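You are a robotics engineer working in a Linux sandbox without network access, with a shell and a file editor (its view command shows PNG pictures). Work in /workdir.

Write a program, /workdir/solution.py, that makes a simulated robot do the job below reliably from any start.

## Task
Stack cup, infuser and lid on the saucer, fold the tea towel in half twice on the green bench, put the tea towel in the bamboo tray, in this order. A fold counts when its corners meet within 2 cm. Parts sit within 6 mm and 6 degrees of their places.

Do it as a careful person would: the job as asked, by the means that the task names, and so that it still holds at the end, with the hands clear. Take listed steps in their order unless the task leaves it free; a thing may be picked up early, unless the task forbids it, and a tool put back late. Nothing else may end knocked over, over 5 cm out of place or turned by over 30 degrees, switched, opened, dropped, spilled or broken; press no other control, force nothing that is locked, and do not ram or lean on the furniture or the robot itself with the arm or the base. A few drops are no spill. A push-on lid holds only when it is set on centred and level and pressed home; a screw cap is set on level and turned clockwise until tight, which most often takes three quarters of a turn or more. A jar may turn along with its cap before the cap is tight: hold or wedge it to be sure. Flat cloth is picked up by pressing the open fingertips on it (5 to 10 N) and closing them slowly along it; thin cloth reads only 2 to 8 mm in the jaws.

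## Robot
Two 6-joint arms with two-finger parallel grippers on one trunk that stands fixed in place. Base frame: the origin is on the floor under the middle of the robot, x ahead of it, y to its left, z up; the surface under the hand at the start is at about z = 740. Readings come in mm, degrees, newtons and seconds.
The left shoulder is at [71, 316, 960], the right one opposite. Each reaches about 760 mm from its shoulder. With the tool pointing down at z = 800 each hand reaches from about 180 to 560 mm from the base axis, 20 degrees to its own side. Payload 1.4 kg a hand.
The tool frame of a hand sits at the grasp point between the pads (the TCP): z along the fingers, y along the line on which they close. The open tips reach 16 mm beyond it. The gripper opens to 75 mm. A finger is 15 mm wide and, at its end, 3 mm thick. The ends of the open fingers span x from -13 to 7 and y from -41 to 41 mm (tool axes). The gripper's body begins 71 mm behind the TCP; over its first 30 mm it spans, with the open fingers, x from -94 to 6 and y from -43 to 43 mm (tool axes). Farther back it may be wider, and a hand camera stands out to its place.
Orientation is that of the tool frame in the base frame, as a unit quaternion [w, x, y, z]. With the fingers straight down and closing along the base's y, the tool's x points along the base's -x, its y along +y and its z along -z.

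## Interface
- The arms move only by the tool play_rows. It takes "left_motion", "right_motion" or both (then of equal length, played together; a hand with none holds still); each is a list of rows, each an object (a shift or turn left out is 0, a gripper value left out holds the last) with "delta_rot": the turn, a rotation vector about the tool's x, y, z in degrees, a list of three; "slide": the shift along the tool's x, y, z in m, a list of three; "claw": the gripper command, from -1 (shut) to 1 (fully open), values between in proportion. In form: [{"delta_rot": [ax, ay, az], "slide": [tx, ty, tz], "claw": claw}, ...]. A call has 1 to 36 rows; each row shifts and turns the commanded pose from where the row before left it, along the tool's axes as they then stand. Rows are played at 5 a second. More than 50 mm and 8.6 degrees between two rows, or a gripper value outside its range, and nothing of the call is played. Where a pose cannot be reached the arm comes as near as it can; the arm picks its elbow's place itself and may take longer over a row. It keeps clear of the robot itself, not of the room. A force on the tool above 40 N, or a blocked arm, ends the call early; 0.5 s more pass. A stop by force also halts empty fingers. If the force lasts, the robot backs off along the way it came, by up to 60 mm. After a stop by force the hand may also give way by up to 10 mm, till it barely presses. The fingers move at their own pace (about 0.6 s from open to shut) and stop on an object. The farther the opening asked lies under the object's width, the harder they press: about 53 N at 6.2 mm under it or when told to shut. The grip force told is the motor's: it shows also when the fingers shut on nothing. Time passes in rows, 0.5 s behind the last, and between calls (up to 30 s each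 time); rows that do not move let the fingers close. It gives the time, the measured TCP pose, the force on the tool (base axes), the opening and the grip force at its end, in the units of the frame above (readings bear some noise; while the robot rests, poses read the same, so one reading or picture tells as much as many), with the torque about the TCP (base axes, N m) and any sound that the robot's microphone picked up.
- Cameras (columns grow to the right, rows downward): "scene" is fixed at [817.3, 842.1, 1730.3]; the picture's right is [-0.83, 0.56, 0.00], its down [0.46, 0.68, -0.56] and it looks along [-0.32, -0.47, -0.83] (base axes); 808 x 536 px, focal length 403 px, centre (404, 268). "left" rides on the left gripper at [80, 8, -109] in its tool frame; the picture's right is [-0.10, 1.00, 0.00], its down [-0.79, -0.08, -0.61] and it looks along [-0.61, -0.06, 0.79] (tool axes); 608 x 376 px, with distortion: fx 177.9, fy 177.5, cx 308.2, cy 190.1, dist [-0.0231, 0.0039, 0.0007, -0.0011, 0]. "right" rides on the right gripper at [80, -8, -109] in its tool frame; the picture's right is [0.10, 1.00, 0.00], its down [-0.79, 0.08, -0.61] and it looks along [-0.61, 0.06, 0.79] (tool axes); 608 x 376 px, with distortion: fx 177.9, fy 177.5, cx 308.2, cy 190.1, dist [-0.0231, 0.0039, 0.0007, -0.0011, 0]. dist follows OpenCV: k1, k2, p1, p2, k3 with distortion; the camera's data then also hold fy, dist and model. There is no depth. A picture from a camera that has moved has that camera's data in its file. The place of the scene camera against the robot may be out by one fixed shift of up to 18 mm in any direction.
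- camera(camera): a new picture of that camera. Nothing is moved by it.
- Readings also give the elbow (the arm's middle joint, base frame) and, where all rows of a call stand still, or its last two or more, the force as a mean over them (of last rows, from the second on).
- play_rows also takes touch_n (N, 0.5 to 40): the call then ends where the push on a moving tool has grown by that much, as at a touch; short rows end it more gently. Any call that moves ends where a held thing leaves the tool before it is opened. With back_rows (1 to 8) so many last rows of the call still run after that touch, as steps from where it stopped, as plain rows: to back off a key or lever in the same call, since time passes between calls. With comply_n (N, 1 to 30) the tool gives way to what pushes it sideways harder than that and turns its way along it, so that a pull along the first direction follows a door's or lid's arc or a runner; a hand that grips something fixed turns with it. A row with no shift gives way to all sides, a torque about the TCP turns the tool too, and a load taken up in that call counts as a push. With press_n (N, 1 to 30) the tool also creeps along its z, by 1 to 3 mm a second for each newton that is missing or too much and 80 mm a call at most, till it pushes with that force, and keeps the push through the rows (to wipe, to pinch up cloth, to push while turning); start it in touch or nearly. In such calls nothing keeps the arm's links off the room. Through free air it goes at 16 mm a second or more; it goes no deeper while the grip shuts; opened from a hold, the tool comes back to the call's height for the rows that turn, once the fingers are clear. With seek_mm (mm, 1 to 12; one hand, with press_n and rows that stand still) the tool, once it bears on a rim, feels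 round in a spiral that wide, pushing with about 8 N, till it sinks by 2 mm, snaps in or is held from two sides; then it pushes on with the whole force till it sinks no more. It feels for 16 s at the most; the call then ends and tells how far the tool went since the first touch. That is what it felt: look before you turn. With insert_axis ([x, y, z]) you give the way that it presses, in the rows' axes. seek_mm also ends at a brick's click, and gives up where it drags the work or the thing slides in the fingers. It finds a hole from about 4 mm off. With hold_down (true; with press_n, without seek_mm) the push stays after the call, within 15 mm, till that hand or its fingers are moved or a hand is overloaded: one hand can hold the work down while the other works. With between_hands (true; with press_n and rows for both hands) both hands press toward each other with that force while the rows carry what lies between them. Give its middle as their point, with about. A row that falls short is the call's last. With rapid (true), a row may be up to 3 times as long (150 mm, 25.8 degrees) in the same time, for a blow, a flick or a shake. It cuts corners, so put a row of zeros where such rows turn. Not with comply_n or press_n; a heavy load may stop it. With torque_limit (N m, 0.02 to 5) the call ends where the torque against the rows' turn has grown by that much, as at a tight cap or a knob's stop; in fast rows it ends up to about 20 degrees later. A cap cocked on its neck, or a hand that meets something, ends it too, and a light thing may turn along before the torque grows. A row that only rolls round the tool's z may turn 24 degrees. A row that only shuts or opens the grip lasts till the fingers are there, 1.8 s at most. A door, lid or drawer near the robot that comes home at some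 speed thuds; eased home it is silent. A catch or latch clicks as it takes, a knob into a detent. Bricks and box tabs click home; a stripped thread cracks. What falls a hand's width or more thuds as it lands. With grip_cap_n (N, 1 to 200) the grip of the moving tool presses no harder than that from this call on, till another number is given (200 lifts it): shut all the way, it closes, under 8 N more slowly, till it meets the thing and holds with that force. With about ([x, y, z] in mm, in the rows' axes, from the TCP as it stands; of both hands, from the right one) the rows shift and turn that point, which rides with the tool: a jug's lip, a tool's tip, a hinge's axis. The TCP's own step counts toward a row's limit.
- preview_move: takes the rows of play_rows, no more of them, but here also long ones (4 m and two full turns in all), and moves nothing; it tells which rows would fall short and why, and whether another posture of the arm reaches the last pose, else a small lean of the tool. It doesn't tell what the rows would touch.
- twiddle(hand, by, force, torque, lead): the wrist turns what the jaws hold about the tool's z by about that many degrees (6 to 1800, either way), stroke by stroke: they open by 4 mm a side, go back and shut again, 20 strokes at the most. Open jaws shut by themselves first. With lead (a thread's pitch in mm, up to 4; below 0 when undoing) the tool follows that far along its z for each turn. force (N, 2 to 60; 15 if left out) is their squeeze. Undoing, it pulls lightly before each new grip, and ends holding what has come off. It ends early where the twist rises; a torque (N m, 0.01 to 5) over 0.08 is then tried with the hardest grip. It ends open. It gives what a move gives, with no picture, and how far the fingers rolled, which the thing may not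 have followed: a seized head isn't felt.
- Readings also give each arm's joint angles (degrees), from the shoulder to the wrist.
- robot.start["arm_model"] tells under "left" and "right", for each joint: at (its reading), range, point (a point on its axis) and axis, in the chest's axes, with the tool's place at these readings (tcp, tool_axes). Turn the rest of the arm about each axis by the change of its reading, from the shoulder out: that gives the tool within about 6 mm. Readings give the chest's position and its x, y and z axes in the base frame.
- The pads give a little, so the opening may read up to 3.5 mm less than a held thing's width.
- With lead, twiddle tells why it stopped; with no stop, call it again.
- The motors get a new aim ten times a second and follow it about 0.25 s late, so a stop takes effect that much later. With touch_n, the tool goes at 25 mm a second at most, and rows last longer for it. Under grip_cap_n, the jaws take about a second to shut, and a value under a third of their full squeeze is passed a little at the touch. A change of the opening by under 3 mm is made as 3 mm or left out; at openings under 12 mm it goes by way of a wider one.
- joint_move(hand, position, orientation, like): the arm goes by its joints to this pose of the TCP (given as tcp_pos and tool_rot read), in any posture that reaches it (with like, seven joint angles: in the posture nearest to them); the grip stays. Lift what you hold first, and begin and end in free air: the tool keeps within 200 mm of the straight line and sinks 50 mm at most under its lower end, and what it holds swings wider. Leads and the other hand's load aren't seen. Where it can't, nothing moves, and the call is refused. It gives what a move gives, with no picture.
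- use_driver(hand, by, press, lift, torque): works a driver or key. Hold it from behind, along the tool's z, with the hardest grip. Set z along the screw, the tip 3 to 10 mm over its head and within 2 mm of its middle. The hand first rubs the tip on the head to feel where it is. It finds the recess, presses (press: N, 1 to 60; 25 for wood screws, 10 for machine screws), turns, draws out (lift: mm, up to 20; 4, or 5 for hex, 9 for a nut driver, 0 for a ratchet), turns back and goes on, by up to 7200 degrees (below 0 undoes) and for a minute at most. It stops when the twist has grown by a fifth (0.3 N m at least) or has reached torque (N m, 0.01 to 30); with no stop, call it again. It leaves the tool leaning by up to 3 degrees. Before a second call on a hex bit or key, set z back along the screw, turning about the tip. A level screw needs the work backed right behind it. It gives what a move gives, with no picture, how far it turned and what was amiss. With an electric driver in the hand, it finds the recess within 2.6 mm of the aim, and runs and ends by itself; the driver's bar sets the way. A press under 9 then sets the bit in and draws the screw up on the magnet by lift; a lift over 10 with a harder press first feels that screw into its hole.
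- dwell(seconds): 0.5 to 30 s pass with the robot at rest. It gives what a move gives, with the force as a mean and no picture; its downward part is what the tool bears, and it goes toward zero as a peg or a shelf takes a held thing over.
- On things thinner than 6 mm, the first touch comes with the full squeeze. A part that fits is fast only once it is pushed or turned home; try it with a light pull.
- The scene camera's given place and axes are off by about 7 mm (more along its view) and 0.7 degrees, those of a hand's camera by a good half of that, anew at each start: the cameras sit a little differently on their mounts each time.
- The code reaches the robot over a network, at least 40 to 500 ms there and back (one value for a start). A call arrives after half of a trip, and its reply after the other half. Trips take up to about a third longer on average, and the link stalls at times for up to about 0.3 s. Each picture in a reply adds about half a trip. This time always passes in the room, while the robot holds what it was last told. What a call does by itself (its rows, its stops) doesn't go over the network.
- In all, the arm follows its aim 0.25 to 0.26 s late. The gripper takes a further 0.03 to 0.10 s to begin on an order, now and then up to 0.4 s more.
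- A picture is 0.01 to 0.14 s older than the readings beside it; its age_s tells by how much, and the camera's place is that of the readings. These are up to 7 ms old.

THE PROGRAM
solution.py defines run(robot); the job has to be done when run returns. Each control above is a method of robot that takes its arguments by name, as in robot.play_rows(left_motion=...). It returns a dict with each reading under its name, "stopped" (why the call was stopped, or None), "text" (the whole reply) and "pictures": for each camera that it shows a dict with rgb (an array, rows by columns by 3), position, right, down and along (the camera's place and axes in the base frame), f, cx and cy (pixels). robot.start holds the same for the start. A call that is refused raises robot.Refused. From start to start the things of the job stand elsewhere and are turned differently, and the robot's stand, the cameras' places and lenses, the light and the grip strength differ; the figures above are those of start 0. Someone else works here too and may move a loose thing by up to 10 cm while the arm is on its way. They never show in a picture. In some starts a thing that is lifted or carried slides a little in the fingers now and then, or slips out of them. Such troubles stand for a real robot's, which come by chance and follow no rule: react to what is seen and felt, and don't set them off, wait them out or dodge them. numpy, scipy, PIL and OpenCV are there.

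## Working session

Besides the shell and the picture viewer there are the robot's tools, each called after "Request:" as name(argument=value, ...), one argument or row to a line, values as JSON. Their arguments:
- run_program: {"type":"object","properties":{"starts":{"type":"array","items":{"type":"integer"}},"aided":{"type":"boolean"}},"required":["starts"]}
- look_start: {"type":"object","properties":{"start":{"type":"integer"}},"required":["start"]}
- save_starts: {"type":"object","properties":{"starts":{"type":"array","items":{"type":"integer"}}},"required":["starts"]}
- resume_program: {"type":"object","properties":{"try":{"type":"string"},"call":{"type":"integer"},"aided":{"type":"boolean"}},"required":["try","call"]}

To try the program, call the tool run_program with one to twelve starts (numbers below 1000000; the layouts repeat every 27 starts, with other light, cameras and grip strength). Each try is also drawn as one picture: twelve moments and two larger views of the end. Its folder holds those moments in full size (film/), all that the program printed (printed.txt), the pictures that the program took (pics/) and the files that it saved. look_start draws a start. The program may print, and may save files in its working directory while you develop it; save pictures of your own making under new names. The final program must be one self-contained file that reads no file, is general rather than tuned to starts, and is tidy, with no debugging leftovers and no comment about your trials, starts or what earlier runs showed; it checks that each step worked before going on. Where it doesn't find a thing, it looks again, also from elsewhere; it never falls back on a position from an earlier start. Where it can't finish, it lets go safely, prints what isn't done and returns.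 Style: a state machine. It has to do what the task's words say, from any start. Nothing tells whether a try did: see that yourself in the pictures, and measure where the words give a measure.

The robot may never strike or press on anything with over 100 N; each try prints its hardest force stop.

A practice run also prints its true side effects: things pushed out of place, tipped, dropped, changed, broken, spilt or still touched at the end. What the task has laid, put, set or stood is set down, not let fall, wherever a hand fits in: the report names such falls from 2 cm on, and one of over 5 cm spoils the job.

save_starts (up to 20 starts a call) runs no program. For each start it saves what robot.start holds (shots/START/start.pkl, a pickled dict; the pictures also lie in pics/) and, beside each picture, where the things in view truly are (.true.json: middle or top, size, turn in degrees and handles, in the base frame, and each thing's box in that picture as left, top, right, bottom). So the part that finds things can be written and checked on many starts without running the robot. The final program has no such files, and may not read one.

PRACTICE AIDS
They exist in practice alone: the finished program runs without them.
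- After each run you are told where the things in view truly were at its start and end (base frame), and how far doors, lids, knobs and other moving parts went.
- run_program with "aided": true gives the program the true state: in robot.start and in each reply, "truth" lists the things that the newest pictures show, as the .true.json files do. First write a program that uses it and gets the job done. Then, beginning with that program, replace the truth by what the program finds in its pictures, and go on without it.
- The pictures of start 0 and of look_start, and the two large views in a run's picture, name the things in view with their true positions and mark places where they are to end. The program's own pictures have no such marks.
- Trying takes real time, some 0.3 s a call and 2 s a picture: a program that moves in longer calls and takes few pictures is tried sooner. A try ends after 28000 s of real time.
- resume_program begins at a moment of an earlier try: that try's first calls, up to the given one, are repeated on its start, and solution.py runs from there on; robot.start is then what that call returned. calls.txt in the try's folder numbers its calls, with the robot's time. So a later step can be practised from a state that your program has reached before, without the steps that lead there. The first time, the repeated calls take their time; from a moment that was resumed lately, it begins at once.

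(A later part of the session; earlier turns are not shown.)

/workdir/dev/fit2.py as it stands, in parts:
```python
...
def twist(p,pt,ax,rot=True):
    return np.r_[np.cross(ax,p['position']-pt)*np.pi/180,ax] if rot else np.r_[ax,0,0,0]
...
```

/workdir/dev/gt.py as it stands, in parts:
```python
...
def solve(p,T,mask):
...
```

```bash
mkdir -p /workdir/src; cd /workdir/src; cat > a_geometry.py <<'E'
"""Stack a tea set on its saucer, fold a tea towel twice and lay it in the tray.

All lengths are in mm and all angles in degrees. The arms' readings are off by some degrees,
so every picture also refines a model of those errors against the edges of the bench, and all
planning is done in the corrected frame.
"""
from collections import namedtuple

import cv2
import numpy as np
from scipy.ndimage import gaussian_filter1d, map_coordinates, uniform_filter1d
from scipy.spatial.transform import Rotation

HANDS = ("left", "right")
UP = np.array([0.0, 0.0, 1.0])
BENCH_Z = 740.0
BENCH_HALF = np.array([350.0, 600.0])


# ---------------------------------------------------------------------------- geometry

def rot_x(angle):
    c, s = np.cos(np.radians(angle)), np.sin(np.radians(angle))
    return np.array([[1, 0, 0], [0, c, -s], [0, s, c]])


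def rot_y(angle):
    c, s = np.cos(np.radians(angle)), np.sin(np.radians(angle))
    return np.array([[c, 0, s], [0, 1, 0], [-s, 0, c]])


def rot_z(angle):
    c, s = np.cos(np.radians(angle)), np.sin(np.radians(angle))
    return np.array([[c, -s, 0], [s, c, 0], [0, 0, 1]])


def turn(vector):
    """Rotation matrix of a rotation vector."""
    return cv2.Rodrigues(np.radians(np.asarray(vector, float)))[0]


def turn_of(matrix):
    """Rotation vector of a rotation matrix."""
    return Rotation.from_matrix(matrix).as_rotvec(degrees=True)


def norm(vector):
    return np.linalg.norm(vector, axis=-1)


def unit(vector):
    vector = np.asarray(vector, float)
    return vector / (norm(vector)[..., None] + 1e-12)


def heading(vector):
    return np.degrees(np.arctan2(vector[1], vector[0]))


def towards(angle):
    return rot_z(angle)[:, 0]


def wrap(angle):
    return (angle + 180) % 360 - 180


def at(point, height):
    """The point that lies a given height over the bench at this place."""
    return np.array([point[0], point[1], BENCH_Z + height])


def pointing_down(yaw=0.0, tilt=0.0, lean=0.0):
    """Tool axes with the fingers down, swung forward by tilt and sideways by lean."""
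    return rot_z(yaw) @ rot_y(180 - tilt) @ rot_x(lean)


class Pose(namedtuple("Pose", "p R")):
    def __matmul__(self, other):
        return Pose(self.p + self.R @ other.p, self.R @ other.R)

    def inverse(self):
        return Pose(-self.R.T @ self.p, self.R.T)

    def apply(self, points):
        return np.asarray(points, float) @ self.R.T + self.p

    def shifted(self, shift):
        return Pose(self.p + shift, self.R)

    def nudged(self, twist):
        return Pose(self.p + twist[:3], turn(twist[3:6]) @ self.R)

    def twist_to(self, other):
        return np.r_[other.p - self.p, turn_of(other.R @ self.R.T)]


def jacobian(function, x, step=1e-3):
    value = function(x)
    columns = [(function(x + step * e) - value) / step for e in np.eye(len(x))]
    return value, np.array(columns).T


def robust_fit(residuals, start, mean, prior, scale, rounds=4):
    """Minimise Cauchy-weighted residuals under a Gaussian prior (given as information).

    Returns the optimum and the information that the residuals add there."""
    x = np.array(start, float)
    r, J = jacobian(residuals, x)
    for _ in range(rounds):
        weight = 1 / (1 + (r / scale) ** 2) / max(1.0, scale ** 2)
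        information = J.T @ (J * weight[:, None])
        x = x - np.linalg.solve(information + prior, J.T @ (weight * r) + prior @ (x - mean))
        r = residuals(x)
    return x, information


# ---------------------------------------------------------------------------- the arms

SIDE = {"left": 1.0, "right": -1.0}
SHOULDER = {hand: np.array([60.0, 300.0 * side, 960.0]) for hand, side in SIDE.items()}
UPPER_ARM, FOREARM, WRIST = 264.0, np.array([-60.0, 0.0, 245.0]), 74.0
TOOL = np.array([44.0, 0.0, 166.3])
JOINT_LOW = np.array([-148.0, -88.0, 2.0, -88.0, 2.0, -118.0])
JOINT_HIGH = np.array([173.0, 118.0, 175.0, 88.0, 178.0, 118.0])
TIP = 16.0
FULL_OPENING = 75.0
CAMERA_MOUNT = {
    hand: Pose(np.array([80.0, 7.9 * side, -109.5]),
               rot_z(-90 + 5.6 * side) @ rot_x(37.76) @ rot_z(179.9))
    for hand, side in SIDE.items()}


def forward(hand, q):
    """The tool's pose and a point and axis for each joint."""
    sign = -SIDE[hand]
    R = rot_z(sign * q[0])
    p = SHOULDER[hand]
    points, axes = [p], [sign * UP]
    for link, angle in (([20.0, 0, 0], q[1]), ([0, 0, UPPER_ARM], q[2]), (FOREARM, q[3])):
        p, R = p + R @ link, R @ rot_y(angle)
        points.append(p)
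        axes.append(R[:, 1])
    p = p + WRIST * R[:, 2]
    R = R @ rot_x(sign * (q[4] - 90))
    points += [p, p]
    axes += [sign * R[:, 0], sign * R[:, 2]]
    R = R @ rot_z(sign * q[5])
    return Pose(p + R @ TOOL, R), np.array(points), np.array(axes)


def inverse(hand, pose):
    """Joint angles for a tool pose, and by how far the pose lies beyond the arm's length."""
    sign = -SIDE[hand]
    wrist = pose.p - pose.R @ TOOL - SHOULDER[hand]
    azimuth = heading(wrist)
    A = rot_z(-azimuth) @ pose.R
    swing = np.degrees(np.arcsin(np.clip(-A[1, 2], -1, 1)))
    pitch = np.degrees(np.arctan2(A[0, 2], A[2, 2])) % 360
    roll = heading(((rot_y(pitch) @ rot_x(swing)).T @ A)[:, 0])
    out = norm(wrist[:2]) - 20 - WRIST * np.sin(np.radians(pitch))
    rise = wrist[2] - WRIST * np.cos(np.radians(pitch))
    fore, span = norm(FOREARM), np.hypot(out, rise)
    cosine = (span ** 2 - UPPER_ARM ** 2 - fore ** 2) / (2 * UPPER_ARM * fore)
    bend = np.arccos(np.clip(cosine, -1, 1))
    shoulder = np.degrees(np.arctan2(out, rise)
                          - np.arctan2(fore * np.sin(bend), UPPER_ARM + fore * np.cos(bend)))
    elbow = np.degrees(bend + np.arctan2(-FOREARM[0], FOREARM[2]))
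    q = [sign * azimuth, shoulder, elbow, pitch - shoulder - elbow, 90 + sign * swing, sign * roll]
    return np.array(q), span - UPPER_ARM - fore


def gravity_torques(hand, q):
    """What the links' weight asks of the four middle joints, in N m."""
    tool, points, axes = forward(hand, q)
    centres = np.array([*((points[1:4] + points[2:5]) / 2), points[4] + 54 * tool.R[:, 2]])
    weights = 9.81e-3 * np.array([1.24, 0.85, 0.46, 1.1])
    arms = np.array([weights[j:] @ (centres[j:] - points[j + 1]) for j in range(4)])
    return arms[:, 0] * axes[1:5, 1] - arms[:, 1] * axes[1:5, 0]
E
cat > b_pictures.py <<'E'


# ---------------------------------------------------------------------------- pictures

BENCH_CHROMA = np.array([0.17, 0.30])
FINGER_OUTER = np.array([[7.0, 3.0, 15.0], [7.0, 7.5, -20.0], [7.0, 22.0, -50.0]])
FINGER_INNER = np.array([[-10.0, 0.0, 8.0], [-40.0, 0.0, -40.0]])
FINGER_HULL = np.array([[8, 0, 17], [8, 4, 17], [-8, 0, 17], [-8, 4, 17], [8, 0, -66],
                        [8, 36, -66], [-62, 0, -66], [-62, 36, -66]], float)
HAND_IN_PICTURE = np.array([[195, 376], [180, 290], [165, 250], [235, 258], [300, 250],
                            [380, 245], [455, 250], [440, 290], [425, 376]], np.int32)


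def ramp(values, low, high):
    return np.clip((values - low) / (high - low), 0, 1)


def sample(image, pixels, outside=0.0):
    """Bilinear values of a float image at an array of pixel positions."""
    flat = pixels.reshape(-1, pixels.shape[-2], 2).astype(np.float32)
    values = cv2.remap(image, flat, None, cv2.INTER_LINEAR, borderValue=(outside,) * 3)
    return values.reshape(pixels.shape[:-1] + image.shape[2:])


class Picture:
    """A picture with its lens, its camera's pose and maps of the colours that matter."""

    def __init__(self, data, pose, bench_chroma):
        self.pose = pose
        self.focal = np.array([data["f"], data.get("fy", data["f"])])
        self.centre = np.array([data["cx"], data["cy"]]) - 0.5
        self.dist = np.array(data.get("dist", np.zeros(5)), float)
        self.rgb = np.asarray(data["rgb"], np.float32)
        self.clear = np.ones(self.rgb.shape[:2], np.float32)
        level = np.log(cv2.GaussianBlur(self.rgb, (0, 0), 0.7) + 4)
        chroma = level[..., 1:2] - level[..., ::2]
        some, light = chroma[::3, ::3].reshape(-1, 2), level[::3, ::3].mean(-1).ravel()
        self.bench_chroma, self.bench_light = bench_chroma, np.median(light)
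        for radius in (0.12, 0.09, 0.06):
            near = norm(some - self.bench_chroma) < radius
            if near.sum() > 300:
                self.bench_chroma = np.median(some[near], axis=0)
                self.bench_light = np.median(light[near])
        cool, dull = np.moveaxis(chroma - self.bench_chroma.astype(np.float32), -1, 0)
        self.light = level.mean(-1) - np.float32(self.bench_light)
        self.cool, self.dull = cool, dull
        self.green = ramp(np.hypot(cool, dull), 0.17, 0.09)
        self.teal = ramp(cool, -0.06, 0.06) * ramp(dull, -0.07, -0.14) * ramp(dull, -0.40, -0.32)
        self.grey = ramp(np.hypot(cool + 0.2, dull + 0.2), 0.19, 0.11)
        self.blue = ramp(dull, -0.29, -0.37)
        self.wood = ramp(cool, -0.15, -0.25) * ramp(dull, 0.0, 0.1)

    def project(self, points, pose=None):
        """Pixels of points; those out of the lens's field come far outside the picture."""
        pose = self.pose if pose is None else pose
        local = (np.asarray(points, float) - pose.p) @ pose.R
        depth = np.maximum(local[..., 2], 1e-3)
        x, y = local[..., 0] / depth, local[..., 1] / depth
        r2 = np.minimum(x * x + y * y, 9.0)
        k1, k2, p1, p2, k3 = self.dist
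        gain = 1 + r2 * (k1 + r2 * (k2 + r2 * k3))
        x, y = np.clip(x, -9, 9), np.clip(y, -9, 9)
        bent = np.stack([x * gain + 2 * p1 * x * y + p2 * (r2 + 2 * x * x),
                         y * gain + 2 * p2 * x * y + p1 * (r2 + 2 * y * y)], -1)
        return bent * self.focal + self.centre

    def sees(self, points):
        return sample(self.clear, self.project(points))

    def hide(self, points, margin=0, pose=None):
        """Leave out what lies behind the convex hull of these points."""
        hull = cv2.convexHull(np.round(self.project(points, pose)).astype(np.int32))
        cv2.fillConvexPoly(self.clear, hull, 0.0)
        if margin:
            cv2.polylines(self.clear, [hull], True, 0.0, 2 * margin)

    def hide_hand(self, mount, opening):
        cv2.fillPoly(self.clear, [HAND_IN_PICTURE], 0.0)
        for side in (1, -1):
            self.hide((FINGER_HULL + [0, opening / 2, 0]) * [1, side, 1], 2, mount)

    def edges(self, points, beside, inside, outside, reach, pose=None, outermost=False,
              width=2.5, masked=True):
        """Look across a predicted outline for steps from one kind of pixel to another.

        beside holds two points for each outline point: one along the outline, one outside it.
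        Returns which points found their step, the steps' pixels and the outline's normals."""
        pixels = self.project(points, pose)
        along = unit(self.project(beside[0], pose) - pixels)
        normal = along[:, ::-1] * [1, -1]
        normal *= np.sign(((self.project(beside[1], pose) - pixels) * normal).sum(1))[:, None]
        gap = int(2 * width) + 1
        offsets = np.arange(-2 * int(reach) - gap - 4, 2 * int(reach) + gap + 5) / 2
        lines = pixels[:, None] + offsets[None, :, None] * normal[:, None]
        band = lambda image: sum(sample(image, lines + k * along[:, None]) for k in (-1, 0, 1)) / 3
        clear = band(self.clear if masked else np.ones_like(self.clear)) > 0.99
        clear = uniform_filter1d(clear.astype(float), 2 * gap + 1, axis=1) > 0.99
        before = np.roll(uniform_filter1d(band(inside), gap - 2, axis=1), gap // 2 + 1, axis=1)
        after = np.roll(uniform_filter1d(band(outside), gap - 2, axis=1), -gap // 2, axis=1)
        slope = norm(gaussian_filter1d(band(self.rgb), 1.4, axis=1, order=1))
        peak = (slope >= np.roll(slope, 1, axis=1)) & (slope > np.roll(slope, -1, axis=1))
        valid = peak & clear & (before > 0.5) & (after > 0.5) & (slope > 1.0)
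        valid &= abs(offsets) <= reach
        score = valid * before * after * np.sqrt(slope)
        score *= np.exp(offsets / 6 if outermost else -0.5 * (offsets / reach) ** 2)
        rows = np.flatnonzero(valid.any(1))
        best = score[rows].argmax(1)
        a, b, c = (slope[rows, best + k] for k in (-1, 0, 1))
        found = offsets[best] + 0.25 * (a - c) / (a - 2 * b + c - 1e-9)
        return rows, pixels[rows] + found[:, None] * normal[rows], normal[rows]


def outline(corners, spacing, margin=0.0):
    """Points along a level polygon, with a point along and a point outside for each."""
    points, along, out = [], [], []
    for a, b in zip(corners, np.roll(corners, -1, axis=0)):
        steps = np.arange(margin + spacing / 2, norm(b - a) - margin, spacing)
        way = unit(b - a)
        across = np.cross(way, UP)
        across *= np.sign(across @ (a - np.mean(corners, axis=0)))
        points.append(a + steps[:, None] * way)
        along.append(points[-1] + way)
        out.append(points[-1] + across)
    return np.vstack(points), np.array([np.vstack(along), np.vstack(out)])


def rectangle(half, height=0.0):
    return np.array([[sx * half[0], sy * half[1], height]
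                     for sx, sy in ((-1, -1), (1, -1), (1, 1), (-1, 1))], float)


def level_pose(x, y, yaw):
    return Pose(np.array([x, y, BENCH_Z]), rot_z(yaw))


class Plan:
    """A regular grid over the bench, on which pictures are laid as if seen from above."""

    def __init__(self, middle, half, cell):
        self.cell = cell
        self.xs = middle[0] + np.arange(-half[0], half[0] + cell, cell)
        self.ys = middle[1] + np.arange(-half[1], half[1] + cell, cell)
        self.xy = np.stack(np.meshgrid(self.xs, self.ys, indexing="ij"), -1)

    def pixels(self, picture, height):
        level = np.full(self.xy.shape[:2] + (1,), BENCH_Z + height)
        return picture.project(np.concatenate([self.xy, level], -1))

    def place(self, row, column):
        return np.stack([self.xs[0] + self.cell * row, self.ys[0] + self.cell * column], -1)

    def best(self, score):
        index = np.unravel_index(np.argmax(score), score.shape)
        return self.xy[index].copy(), float(score[index])

    def ring_mean(self, values, inner, outer):
        steps = np.arange(-int(outer / self.cell), int(outer / self.cell) + 1) * self.cell
        radius = np.hypot(*np.meshgrid(steps, steps))
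        kernel = ((radius >= inner) & (radius <= outer)).astype(np.float32)
        return cv2.filter2D(values, -1, kernel / kernel.sum(), borderType=cv2.BORDER_CONSTANT)

    def box_sum(self, values, half):
        size = tuple(2 * int(round(h / self.cell)) + 1 for h in half[::-1])
        return cv2.boxFilter(values, -1, size, normalize=False, borderType=cv2.BORDER_CONSTANT)


# ---------------------------------------------------------------------------- calibration

class Calibration:
    """A Kalman filter over the errors of both arms, of the cameras, and the bench's place.

    For each arm: joint offsets (6), joint give per N m (4), base shift (3), base tilt (2),
    camera shift (3) and camera turn (3). Then the scene camera's twist and the bench."""

    PART = {"left": np.arange(21), "right": np.arange(21, 42), "scene": np.arange(42, 48)}
    BENCH = np.arange(48, 51)
    ARM_MEAN = np.r_[np.zeros(6), 0.05, 0.02, 0.35, 0.55, np.zeros(4), -0.6, np.zeros(6)]
    ARM_SPREAD = np.r_[0.7, 0.8, 0.8, 3, 2, 2, 0.03, 0.08, 0.15, 0.3, 12, 8, 5, 0.15, 0.2,
                       2.5, 2.5, 2.5, 0.3, 0.3, 0.3]
    ARM_DRIFT = np.r_[[0.02] * 6, np.zeros(4), [0.15] * 3, np.zeros(8)]
    POSE_NOISE = np.r_[[0.6] * 3, [0.07] * 3, [0.5, 0.5, 0.01]]

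    def __init__(self, bench):
        self.x = np.r_[self.ARM_MEAN, self.ARM_MEAN, np.zeros(6), bench, 0.0]
        spread = np.r_[self.ARM_SPREAD, self.ARM_SPREAD, [11] * 3, [0.5] * 3, 30, 30, 1.0]
        self.P = np.diag(spread ** 2)
        for shared, sigma in (([13, 34], 0.3), ([14, 35], 0.6)):
            self.P[np.ix_(shared, shared)] += sigma ** 2

    @property
    def bench(self):
        return level_pose(*self.x[self.BENCH])

    def error(self, hand, q, part=None, torques=None):
        """The rigid motion that takes the tool from where it is read to where it is."""
        part = self.x[self.PART[hand]] if part is None else part
        torques = gravity_torques(hand, q) if torques is None else torques
        bent = q + part[:6] + np.r_[0, part[6:10] * torques, 0]
        tilt = turn([part[13], part[14], 0])
        base = Pose(SHOULDER[hand] - tilt @ SHOULDER[hand] + part[10:13], tilt)
        return base @ forward(hand, bent)[0] @ forward(hand, q)[0].inverse()

    def true_pose(self, hand, read):
        return self.error(hand, inverse(hand, read)[0]) @ read

    def read_pose(self, hand, true):
        read = true
        for _ in range(3):
            read = self.error(hand, inverse(hand, read)[0]).inverse() @ true
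        return read

    def mount(self, hand, part=None):
        part = self.x[self.PART[hand]] if part is None else part
        return CAMERA_MOUNT[hand].nudged(part[15:21])

    def camera(self, name, read):
        """The camera's true pose as a function of its share of the state."""
        if name == "scene":
            return read.nudged
        q = inverse(name, read)[0]
        torques = gravity_torques(name, q)
        return lambda part: self.error(name, q, part, torques) @ read @ self.mount(name, part)

    def absorb(self, index, H, spread, local, information):
        """Take in the optimum of a fit over local quantities H x with the given prior spread."""
        gain = self.P[:, index] @ H.T @ np.linalg.inv(spread)
        after = np.linalg.inv(np.linalg.inv(spread) + information)
        self.x = self.x + gain @ local
        self.P = self.P - gain @ (spread - after) @ gain.T

    def fit_bench(self, name, read, picture):
        """Refine the state so that the bench's edges lie where the picture shows them."""
        share, camera = self.PART[name], self.camera(name, read)
        if name != "scene":
            self.P[share, share] += self.ARM_DRIFT ** 2
        pose, bench = camera(self.x[share]), self.x[self.BENCH]
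        index = np.r_[share, self.BENCH]
        H = np.zeros((9, len(index)))
        H[:6, :-3] = jacobian(lambda part: pose.twist_to(camera(part)), self.x[share])[1]
        H[6:, -3:] = np.eye(3)
        spread = H @ self.P[np.ix_(index, index)] @ H.T + np.diag(self.POSE_NOISE ** 2)
        vague = np.sqrt(np.trace(spread[3:6, 3:6])) > 0.5
        rim, beside = outline(rectangle(BENCH_HALF), 12.0, 10.0)
        local = np.zeros(9)
        for reach, scale in ((26, 8), (16, 3), (8, 1.2), (3, 0.6))[0 if vague else 2:]:
            frame = level_pose(*(bench + local[6:]))
            rows, pixels, normal = picture.edges(
                frame.apply(rim), frame.apply(beside), picture.green, 1 - picture.green, reach,
                pose.nudged(local), outermost=reach > 4)
            if len(rows) < 20:
                picture.pose = pose
                return

            def residuals(y):
                points = level_pose(*(bench + y[6:])).apply(rim[rows])
                return ((picture.project(points, pose.nudged(y)) - pixels) * normal).sum(1)

            local, information = robust_fit(residuals, local, 0, np.linalg.inv(spread), scale, 6)
        if np.mean(abs(residuals(local)) < 1.2) > 0.6:
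            self.absorb(index, H, spread, local, information)
        picture.pose = camera(self.x[share])

    def fit_fingers(self, hand, picture, opening):
        """Refine the camera's mount so that the empty fingers lie where the picture shows them."""
        points, beside = [], []
        for line, out in ((FINGER_OUTER, [0, 1, 0]), (FINGER_INNER, [-1, 0, 0])):
            for a, b in zip(line, line[1:]):
                steps = a + np.linspace(0.1, 0.9, 9)[:, None] * (b - a) + [0, opening / 2, 0]
                for mirror in ([1, 1, 1], [1, -1, 1]):
                    points.append(steps * mirror)
                    beside.append([(steps + unit(b - a)) * mirror, (steps + out) * mirror])
        points, beside = np.vstack(points), np.concatenate(beside, axis=1)
        index = self.PART[hand][15:21]
        spread = self.P[np.ix_(index, index)] + np.diag([0.4] * 3 + [0.02] * 3) ** 2
        mount, local = self.mount(hand), np.zeros(6)
        dark = ramp(picture.light, 0.0, -0.25) * (1 - picture.green) * (1 - picture.blue)
        for reach, scale in ((8, 2), (4, 1), (2, 0.5)):
            rows, pixels, normal = picture.edges(points, beside, dark, 1 - dark, reach,
                                                 mount.nudged(local), masked=False)
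            if len(rows) < 25:
                return

            def residuals(y):
                return ((picture.project(points[rows], mount.nudged(y)) - pixels) * normal).sum(1)

            local, information = robust_fit(residuals, local, 0, np.linalg.inv(spread), scale)
        self.absorb(index, np.eye(6), spread, local, information / 3)


def find_bench(picture):
    """The middle of the bench, roughly, from a picture that shows most of it."""
    plan = Plan((500, 0), (900, 1300), 8.0)
    pixels = plan.pixels(picture, 0)
    green = sample(picture.green, pixels)
    return plan.best(plan.box_sum(green - 0.25 * sample(picture.clear, pixels), BENCH_HALF))[0]
E
cat > /workdir/dev/build.py <<'E'
import glob,sys
src=''.join(open(f).read() for f in sorted(glob.glob('/workdir/src/[a-z]_*.py')))
open('/workdir/dev/core.py','w').write(src)
if len(sys.argv)>1: open('/workdir/solution.py','w').write(src)
E
cd /workdir/dev; python3 build.py; cat > tutil.py <<'E'
import sys,pickle,json,time;sys.path.insert(0,'/workdir/dev')
from core import *
np.set_printoptions(precision=2,suppress=True,linewidth=200)
def campose(p):
    u,_,v=np.linalg.svd(np.c_[p['right'],p['down'],p['along']]);return Pose(np.array(p['position']),u@v)
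def readpose(st,h,p=None):
    R=Rotation.from_quat(st[h+'_tool_rot'],scalar_first=True).as_matrix()
    return Pose(np.array(st[h+'_tcp_pos']),R)
def shot(s):
    d=pickle.load(open(f'/workdir/shots/{s}/start.pkl','rb'));T={}
    for c in['scene','left','right']:
        T.update({x['name']:x for x in json.load(open(f'/workdir/shots/{s}/pics/000_{c}.true.json'))['things']})
    return d,T
def tr(r):
    t=r['truth'] if isinstance(r,dict) and 'truth' in r else r;t=t['things'] if isinstance(t,dict) and 'things' in t else t
    return {x['name']:x for x in t}
def grid(ims,cols,name='/tmp/a.png',k=1):
    ims=[np.clip(i,0,255).astype(np.uint8) for i in ims];h=max(i.shape[0] for i in ims);w=max(i.shape[1] for i in ims)
    ims=[np.pad(i if i.ndim==3 else np.dstack([i]*3),((0,h-i.shape[0]),(0,w-i.shape[1]),(0,0))) for i in ims]
    while len(ims)%cols: ims.append(ims[0]*0)
    m=np.vstack([np.hstack(ims[i:i+cols]) for i in range(0,len(ims),cols)])
    if k!=1: m=cv2.resize(m,None,fx=k,fy=k,interpolation=cv2.INTER_AREA if k<1 else cv2.INTER_CUBIC)
    cv2.imwrite(name,m[...,::-1])
def dots(im,uv,col=(255,0,0),r=1):
    for u in np.reshape(uv,(-1,2)): cv2.circle(im,(int(round(np.clip(u[0],-999,9999))),int(round(np.clip(u[1],-999,9999)))),r,col,-1)
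E
cat > /tmp/v.py <<'E'
import sys;sys.path.insert(0,'/workdir/dev')
from tutil import *
import core
for run in ['004_start2','004_start24']:
  D=pickle.load(open(f'/workdir/runs/{run}/data.pkl','rb'))
  for h in HANDS:
    L=[p for p in D['pics'] if p['cam']==h];im=np.percentile([p['rgb'] for p in L],75,axis=0).mean(-1).astype(np.float32)
    pic=Picture(L[0],CAMERA_MOUNT[h],BENCH_CHROMA);zs=[14,10,5,0,-5,-10,-15,-20,-25,-30,-40,-50];O=[];I=[]
    for sg in(-1,1):
        o=[];i=[]
        for z in zs:
            y=np.arange(25,90,.1);v=sample(im,pic.project(np.c_[0*y+7,sg*y,0*y+z]));g=gaussian_filter1d(v,5,order=1);o.append(y[g.argmax()]-37.5)
            x=np.arange(10,-56,-.1);v=sample(im,pic.project(np.c_[x,0*x+sg*37.5,0*x+z]));g=gaussian_filter1d(v,10,order=1);i.append(x[g.argmax()])
        O.append(o);I.append(i)
    print(h,np.mean(O,0),np.mean(I,0))
E
python3 /tmp/v.py
```

```text
left [ 4.4   5.15  6.35  7.    8.    9.05 11.1  13.25 15.4  17.3  21.65 25.35] [-26.4   -8.5  -11.65 -15.35 -20.55 -22.35 -24.3  -29.05 -31.35 -33.1  -36.1  -36.15]
right [ 3.8   4.5   5.45  6.1   7.15  8.75 11.05 12.95 15.1  17.1  21.45 24.1 ] [ -8.25 -13.7  -14.1  -20.45 -22.5  -26.25 -29.7  -32.5  -36.65 -36.95 -41.65 -20.2 ]
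left [ 5.75  6.4   7.4   8.05  8.9  10.2  12.1  14.1  16.1  18.35 22.6  26.4 ] [-26.85 -11.6   -4.7  -13.35 -12.4  -17.   -20.55 -22.65 -24.7  -28.6  -34.1  -35.85]
right [ 4.55  5.15  6.1   6.95  7.85  8.9  11.05 13.2  15.2  17.25 21.4  25.  ] [-20.8  -11.2  -13.45 -18.1  -21.85 -24.4  -28.3  -31.4  -33.9  -41.8  -36.5  -34.35]
```

```bash
cd /workdir/src; python3 - <<'E'
s=open('b_pictures.py').read()
s=s.replace("[[7.0, 3.0, 15.0], [7.0, 7.5, -20.0], [7.0, 22.0, -50.0]]","[[7.0, 4.6, 14.0], [7.0, 8.3, -8.0], [7.0, 21.7, -40.0]]").replace("[[-10.0, 0.0, 8.0], [-40.0, 0.0, -40.0]]","[[-11.0, 0.0, 10.0], [-35.0, 0.0, -30.0]]")
open('b_pictures.py','w').write(s)
E
cd ../dev; python3 build.py; cat > /tmp/v.py <<'E'
import sys;sys.path.insert(0,'/workdir/dev')
from tutil import *
M={h:[] for h in HANDS};E=[];ims=[];t0=time.time()
for s in range(40):
    d,T=shot(s);sc=Picture(d['pictures']['scene'],campose(d['pictures']['scene']),BENCH_CHROMA);b=find_bench(sc);C=Calibration(b)
    C.fit_bench('scene',sc.pose,sc);e0=C.x[48:51]-np.r_[T['green bench']['top'][:2],0];err=[]
    for h in HANDS:
        rd=readpose(d,h);p=Picture(d['pictures'][h],rd@CAMERA_MOUNT[h],BENCH_CHROMA);C.fit_fingers(h,p,d[h+'_width']);M[h].append(C.x[C.PART[h]][15:21]);p.hide_hand(C.mount(h),75);x0=C.x.copy();C.fit_bench(h,rd,p)
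        err.append(abs(C.x-x0).max()>0)
        if s%7==0:
            im=p.rgb*(.6+.4*p.clear[...,None]);dots(im,p.project(C.bench.apply(outline(rectangle(BENCH_HALF),20)[0])))
            for sg in(1,-1): dots(im,p.project((np.r_[FINGER_OUTER,FINGER_INNER]+[0,37.5,0])*[1,sg,1],C.mount(h)),(255,255,0))
            ims.append(im)
    print(s,b-T['green bench']['top'][:2],e0,C.x[48:51]-np.r_[T['green bench']['top'][:2],0],err,C.x[:6],C.x[21:27])
print(time.time()-t0)
for h in HANDS: print(h,np.median(M[h],0),np.std(M[h],0),(abs(np.array(M[h])).max(1)>0).sum())
grid(ims,3)
E
python3 /tmp/v.py
```

```text
0 [13.  2.] [11.73 -0.69  0.19] [4.7  0.29 0.18] [np.True_, np.True_] [ 0.26  0.24  0.15  0.9   1.57 -1.01] [ 0.   -0.23 -0.17 -1.02  1.65 -0.01]
1 [-7. -2.] [-3.55  2.18 -0.22] [-5.27 -6.97 -0.28] [np.True_, np.True_] [ 0.11  0.32  0.19  1.79 -1.45 -0.97] [ 0.74  0.24  0.11  1.48  2.03 -3.81]
2 [-1. -6.] [ 5.16  0.72 -0.08] [ 1.5   0.6  -0.16] [np.True_, np.True_] [ 0.15 -0.12 -0.12 -0.73  1.24 -0.99] [ 0.18  0.06  0.01  0.47  1.7  -1.61]
3 [ 7. 92.] [11.28 14.42 -0.56] [ 5.72  8.24 -0.43] [np.False_, np.True_] [0. 0. 0. 0. 0. 0.] [ 0.12 -0.04 -0.16 -0.83 -1.19 -0.7 ]
4 [-1. 36.] [ 2.35  3.74 -0.41] [-3.22  3.31 -0.03] [np.True_, np.True_] [ 0.51  0.14  0.08  0.82  3.24 -4.28] [-0.42 -0.12 -0.06 -0.03  0.36  3.55]
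5 [ 5. 10.] [-3.34 -3.91  0.05] [ 2.71  0.05 -0.03] [np.True_, np.True_] [-0.1  -0.1  -0.13 -0.25  0.06  1.8 ] [-0.06 -0.38 -0.24 -2.84  0.9   1.91]
6 [-17. -10.] [-6.86 -8.05 -0.14] [-1.95 -2.26 -0.09] [np.True_, np.True_] [-0.17 -0.02 -0.03 -0.22  1.34  2.4 ] [-0.33 -0.02  0.04 -0.51  1.95  3.04]
7 [-1. 10.] [ 5.42 -6.28  0.24] [-9.89 -0.99 -0.13] [np.True_, np.True_] [ 0.18  0.05  0.1   0.19 -0.03 -2.22] [-0.24 -1.61 -1.05  5.88 -2.65 -1.88]
8 [-1. 14.] [-1.51  8.77 -0.09] [-3.54  6.36 -0.08] [np.True_, np.True_] [-0.27  0.15  0.06  1.73  0.4   1.2 ] [ 0.1  -0.03  0.03 -0.16  1.7  -0.83]
9 [17. 20.] [25.84  3.01  0.23] [18.76 -6.65  0.2 ] [np.True_, np.True_] [-0.32  0.27  0.07 -2.52  1.41  3.23] [ 0.48  0.02 -0.18 -0.92  1.9  -1.93]
10 [ -3. -36.] [-4.58 -7.2  -0.18] [-3.22 -0.65  0.  ] [np.True_, np.True_] [ 0.3   0.04  0.05  0.9   0.43 -2.01] [-0.45 -0.09  0.03  0.51 -0.28  3.  ]
11 [  1. -26.] [-3.69 -2.92  0.09] [13.48  1.85 -0.52] [np.True_, np.True_] [-0.34 -0.09  0.27 -1.39 -0.45  1.32] [-0.02  0.2   0.09  0.86  0.71 -1.06]
12 [-9.  0.] [-10.47   0.37   0.03] [-10.91   3.26   0.09] [np.True_, np.True_] [ 0.16  0.12  0.14  2.21  1.74 -1.22] [-0.19  0.23  0.24  1.7  -1.47  1.06]
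13 [-11.  -2.] [-6.53  3.03  0.19] [-1.91  5.33  0.07] [np.True_, np.True_] [ 0.02 -0.11 -0.06 -0.59  3.65  0.51] [-0.01  0.55  0.43  0.82  1.59  0.4 ]
14 [-11. -12.] [ 3.07 -4.    0.28] [-0.45  1.04  0.08] [np.True_, np.True_] [-0.01 -0.17 -0.04  0.48 -2.62  0.39] [-0.04  0.04  0.03  1.09 -0.64 -1.24]
15 [  1. -10.] [29.15 -6.18 -0.23] [ 18.65 -13.18  -0.14] [np.True_, np.True_] [ 0.13  0.74  0.12  2.98 -0.74 -1.16] [ 0.2  -0.13 -0.18 -4.13  1.14  2.65]
16 [-11.  28.] [ 2.92  8.73 -0.48] [-1.48  4.76 -0.37] [np.True_, np.True_] [-0.1  -0.16 -0.21 -0.14 -1.69  0.24] [-0.04 -0.02 -0.02  0.62  2.14  0.46]
17 [-1. -4.] [-1.97 -4.47  0.01] [ 2.52 -0.88  0.09] [np.True_, np.True_] [ 0.02 -0.19 -0.18 -0.89  1.12  0.55] [-0.06  0.02  0.01 -1.42  0.54  0.9 ]
18 [-17.   0.] [-7.99  1.59 -0.29] [-2.41  1.56 -0.1 ] [np.True_, np.True_] [-0.08 -0.11 -0.05 -0.31  0.25 -0.19] [-0.39 -0.12 -0.01 -0.07 -2.16  2.54]
19 [ 7. 14.] [0.25 6.7  0.09] [ 1.63 -0.24  0.08] [np.True_, np.True_] [-0.35 -0.15 -0.19 -2.08 -2.39  1.32] [-0.34  0.24  0.12  0.7  -1.18  2.04]
20 [ 1. -2.] [-4.05 -2.05 -0.43] [10.2  -7.91 -0.22] [np.True_, np.True_] [ 0.32 -0.12 -0.12 -3.18 -0.57 -1.84] [ 0.36 -0.06 -0.1  -1.88  0.33  0.38]
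21 [-19.  -8.] [-14.19   1.72  -0.46] [-9.73  2.47 -0.48] [np.True_, np.True_] [-0.05 -0.28 -0.13  0.29 -0.62  0.01] [ 0.08  0.05  0.13  2.26 -1.39 -1.32]
22 [-1. -4.] [3.09 7.38 0.01] [-11.97  -0.58  -0.4 ] [np.True_, np.True_] [-0.34  0.27  0.15  1.82 -1.07  2.73] [ 0.28  0.28  0.17  4.32  1.93 -2.88]
23 [-21.  34.] [-1.78  3.44  0.36] [-3.22  1.94  0.53] [np.True_, np.True_] [-0.28  0.33  0.01  3.56  1.28  3.5 ] [-0.07 -0.15  0.08 -4.95  1.4   1.67]
24 [-11.   8.] [-3.74 -6.39  0.49] [0.29 0.27 0.49] [np.True_, np.True_] [ 0.26  0.29  0.25  2.43  0.83 -0.27] [ 0.11 -0.48 -0.24 -3.69  1.24  0.52]
25 [ 15. -26.] [10.01 -9.56 -0.15] [ 4.27 -3.55 -0.31] [np.True_, np.True_] [-0.12 -0.3  -0.2  -3.14  0.4   1.74] [-0.07  0.33  0.18  2.45  1.65 -1.75]
26 [17. -8.] [-2.23  5.99  0.3 ] [-5.33  0.63  0.11] [np.True_, np.True_] [-0.22 -0.01  0.03  0.17  0.16  1.71] [ 0.15 -0.09 -0.07  1.12 -0.79 -0.8 ]
27 [  5. -54.] [ 0.14 -8.23  0.33] [-0.05 -0.27  0.34] [np.True_, np.True_] [ 0.3   0.1   0.    0.88  2.   -1.35] [ 0.09 -0.22 -0.13 -1.21  1.39 -0.22]
28 [-7. 14.] [-2.54  2.61  0.18] [-2.64 -9.   -0.01] [np.True_, np.True_] [ 0.09  0.11  0.13  2.09 -1.58 -0.35] [ 0.8   0.14  0.03  1.58  2.2  -4.  ]
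29 [ 15. -14.] [57.24 -8.93 -0.67] [ 23.29 -11.07  -1.18] [np.True_, np.True_] [ 0.31  0.22 -0.01 -1.94  0.59 -1.23] [-0.28  0.14 -0.04  0.64  1.75 -1.18]
30 [ -9. -12.] [-6.43  1.87 -0.46] [-4.7   2.34 -0.43] [np.True_, np.True_] [ 0.05 -0.07 -0.06  0.04  0.68 -0.86] [ 0.09 -0.    0.03 -0.8  -1.83 -0.9 ]
31 [ 15. -20.] [ 1.5  -5.47 -0.02] [0.98 3.15 0.3 ] [np.True_, np.True_] [ 0.48  0.64  0.38 -0.32  3.21 -3.83] [-0.34  0.18  0.13 -0.71  0.36  2.66]
32 [  5. -14.] [4.82 1.22 0.03] [5.52 0.11 0.06] [np.True_, np.True_] [-0.22 -0.06 -0.14 -0.28 -0.27  1.72] [-0.13 -0.32 -0.23 -2.69  0.38  2.14]
33 [ -9. -18.] [ 3.72  3.39 -0.35] [ 2.14  3.54 -0.3 ] [np.True_, np.True_] [-0.34 -0.07 -0.12 -0.45  1.74  2.55] [-0.34  0.05  0.06 -0.65  1.93  2.83]
34 [-49.  18.] [-24.39   2.5   -0.61] [-16.42   0.55  -0.52] [np.True_, np.True_] [ 0.27 -0.24 -0.   -0.07  0.5  -2.22] [ 0.12  0.25  0.2   4.12  0.4  -0.9 ]
35 [ -1. -10.] [-8.9  -2.92  0.43] [-5.84 -1.35  0.27] [np.True_, np.True_] [-0.25  0.18  0.11  1.89 -0.24  1.85] [ 0.22  0.04  0.1   0.16  1.67 -1.34]
36 [1. 4.] [ 2.74 -0.82  0.3 ] [ 7.05 -6.42  0.11] [np.True_, np.True_] [-0.27  0.02  0.02 -2.25  0.87  3.31] [ 0.53  0.07 -0.03 -0.87  2.01 -1.62]
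37 [  5. -28.] [  3.24 -12.2    0.6 ] [ 0.04 -2.26  0.6 ] [np.True_, np.True_] [ 0.33  0.06  0.08  1.41  0.45 -1.14] [-0.41 -0.07 -0.04  1.1  -0.43  2.44]
38 [-15. -42.] [-9.84 -8.    0.05] [ -1.26 -10.65  -0.16] [np.True_, np.True_] [-0.05  0.23  0.18  0.26  0.8   1.23] [ 0.33  0.1   0.06  1.59  1.27 -0.81]
39 [ 7. -8.] [ 8.49 -3.41  0.11] [-4.4   2.18 -0.  ] [np.True_, np.True_] [ 0.2   0.26  0.17  2.02  1.05 -0.6 ] [-0.27  0.03  0.02  2.03 -1.22  0.9 ]
8.437561273574829
left [ 1.04 -0.06  1.59  0.    0.08  0.  ] [2.74 2.04 2.85 0.09 0.08 0.07] 35
right [ 2.06 -0.01  0.54 -0.02  0.08  0.01] [2.88 1.98 2.5  0.09 0.07 0.08] 35
```

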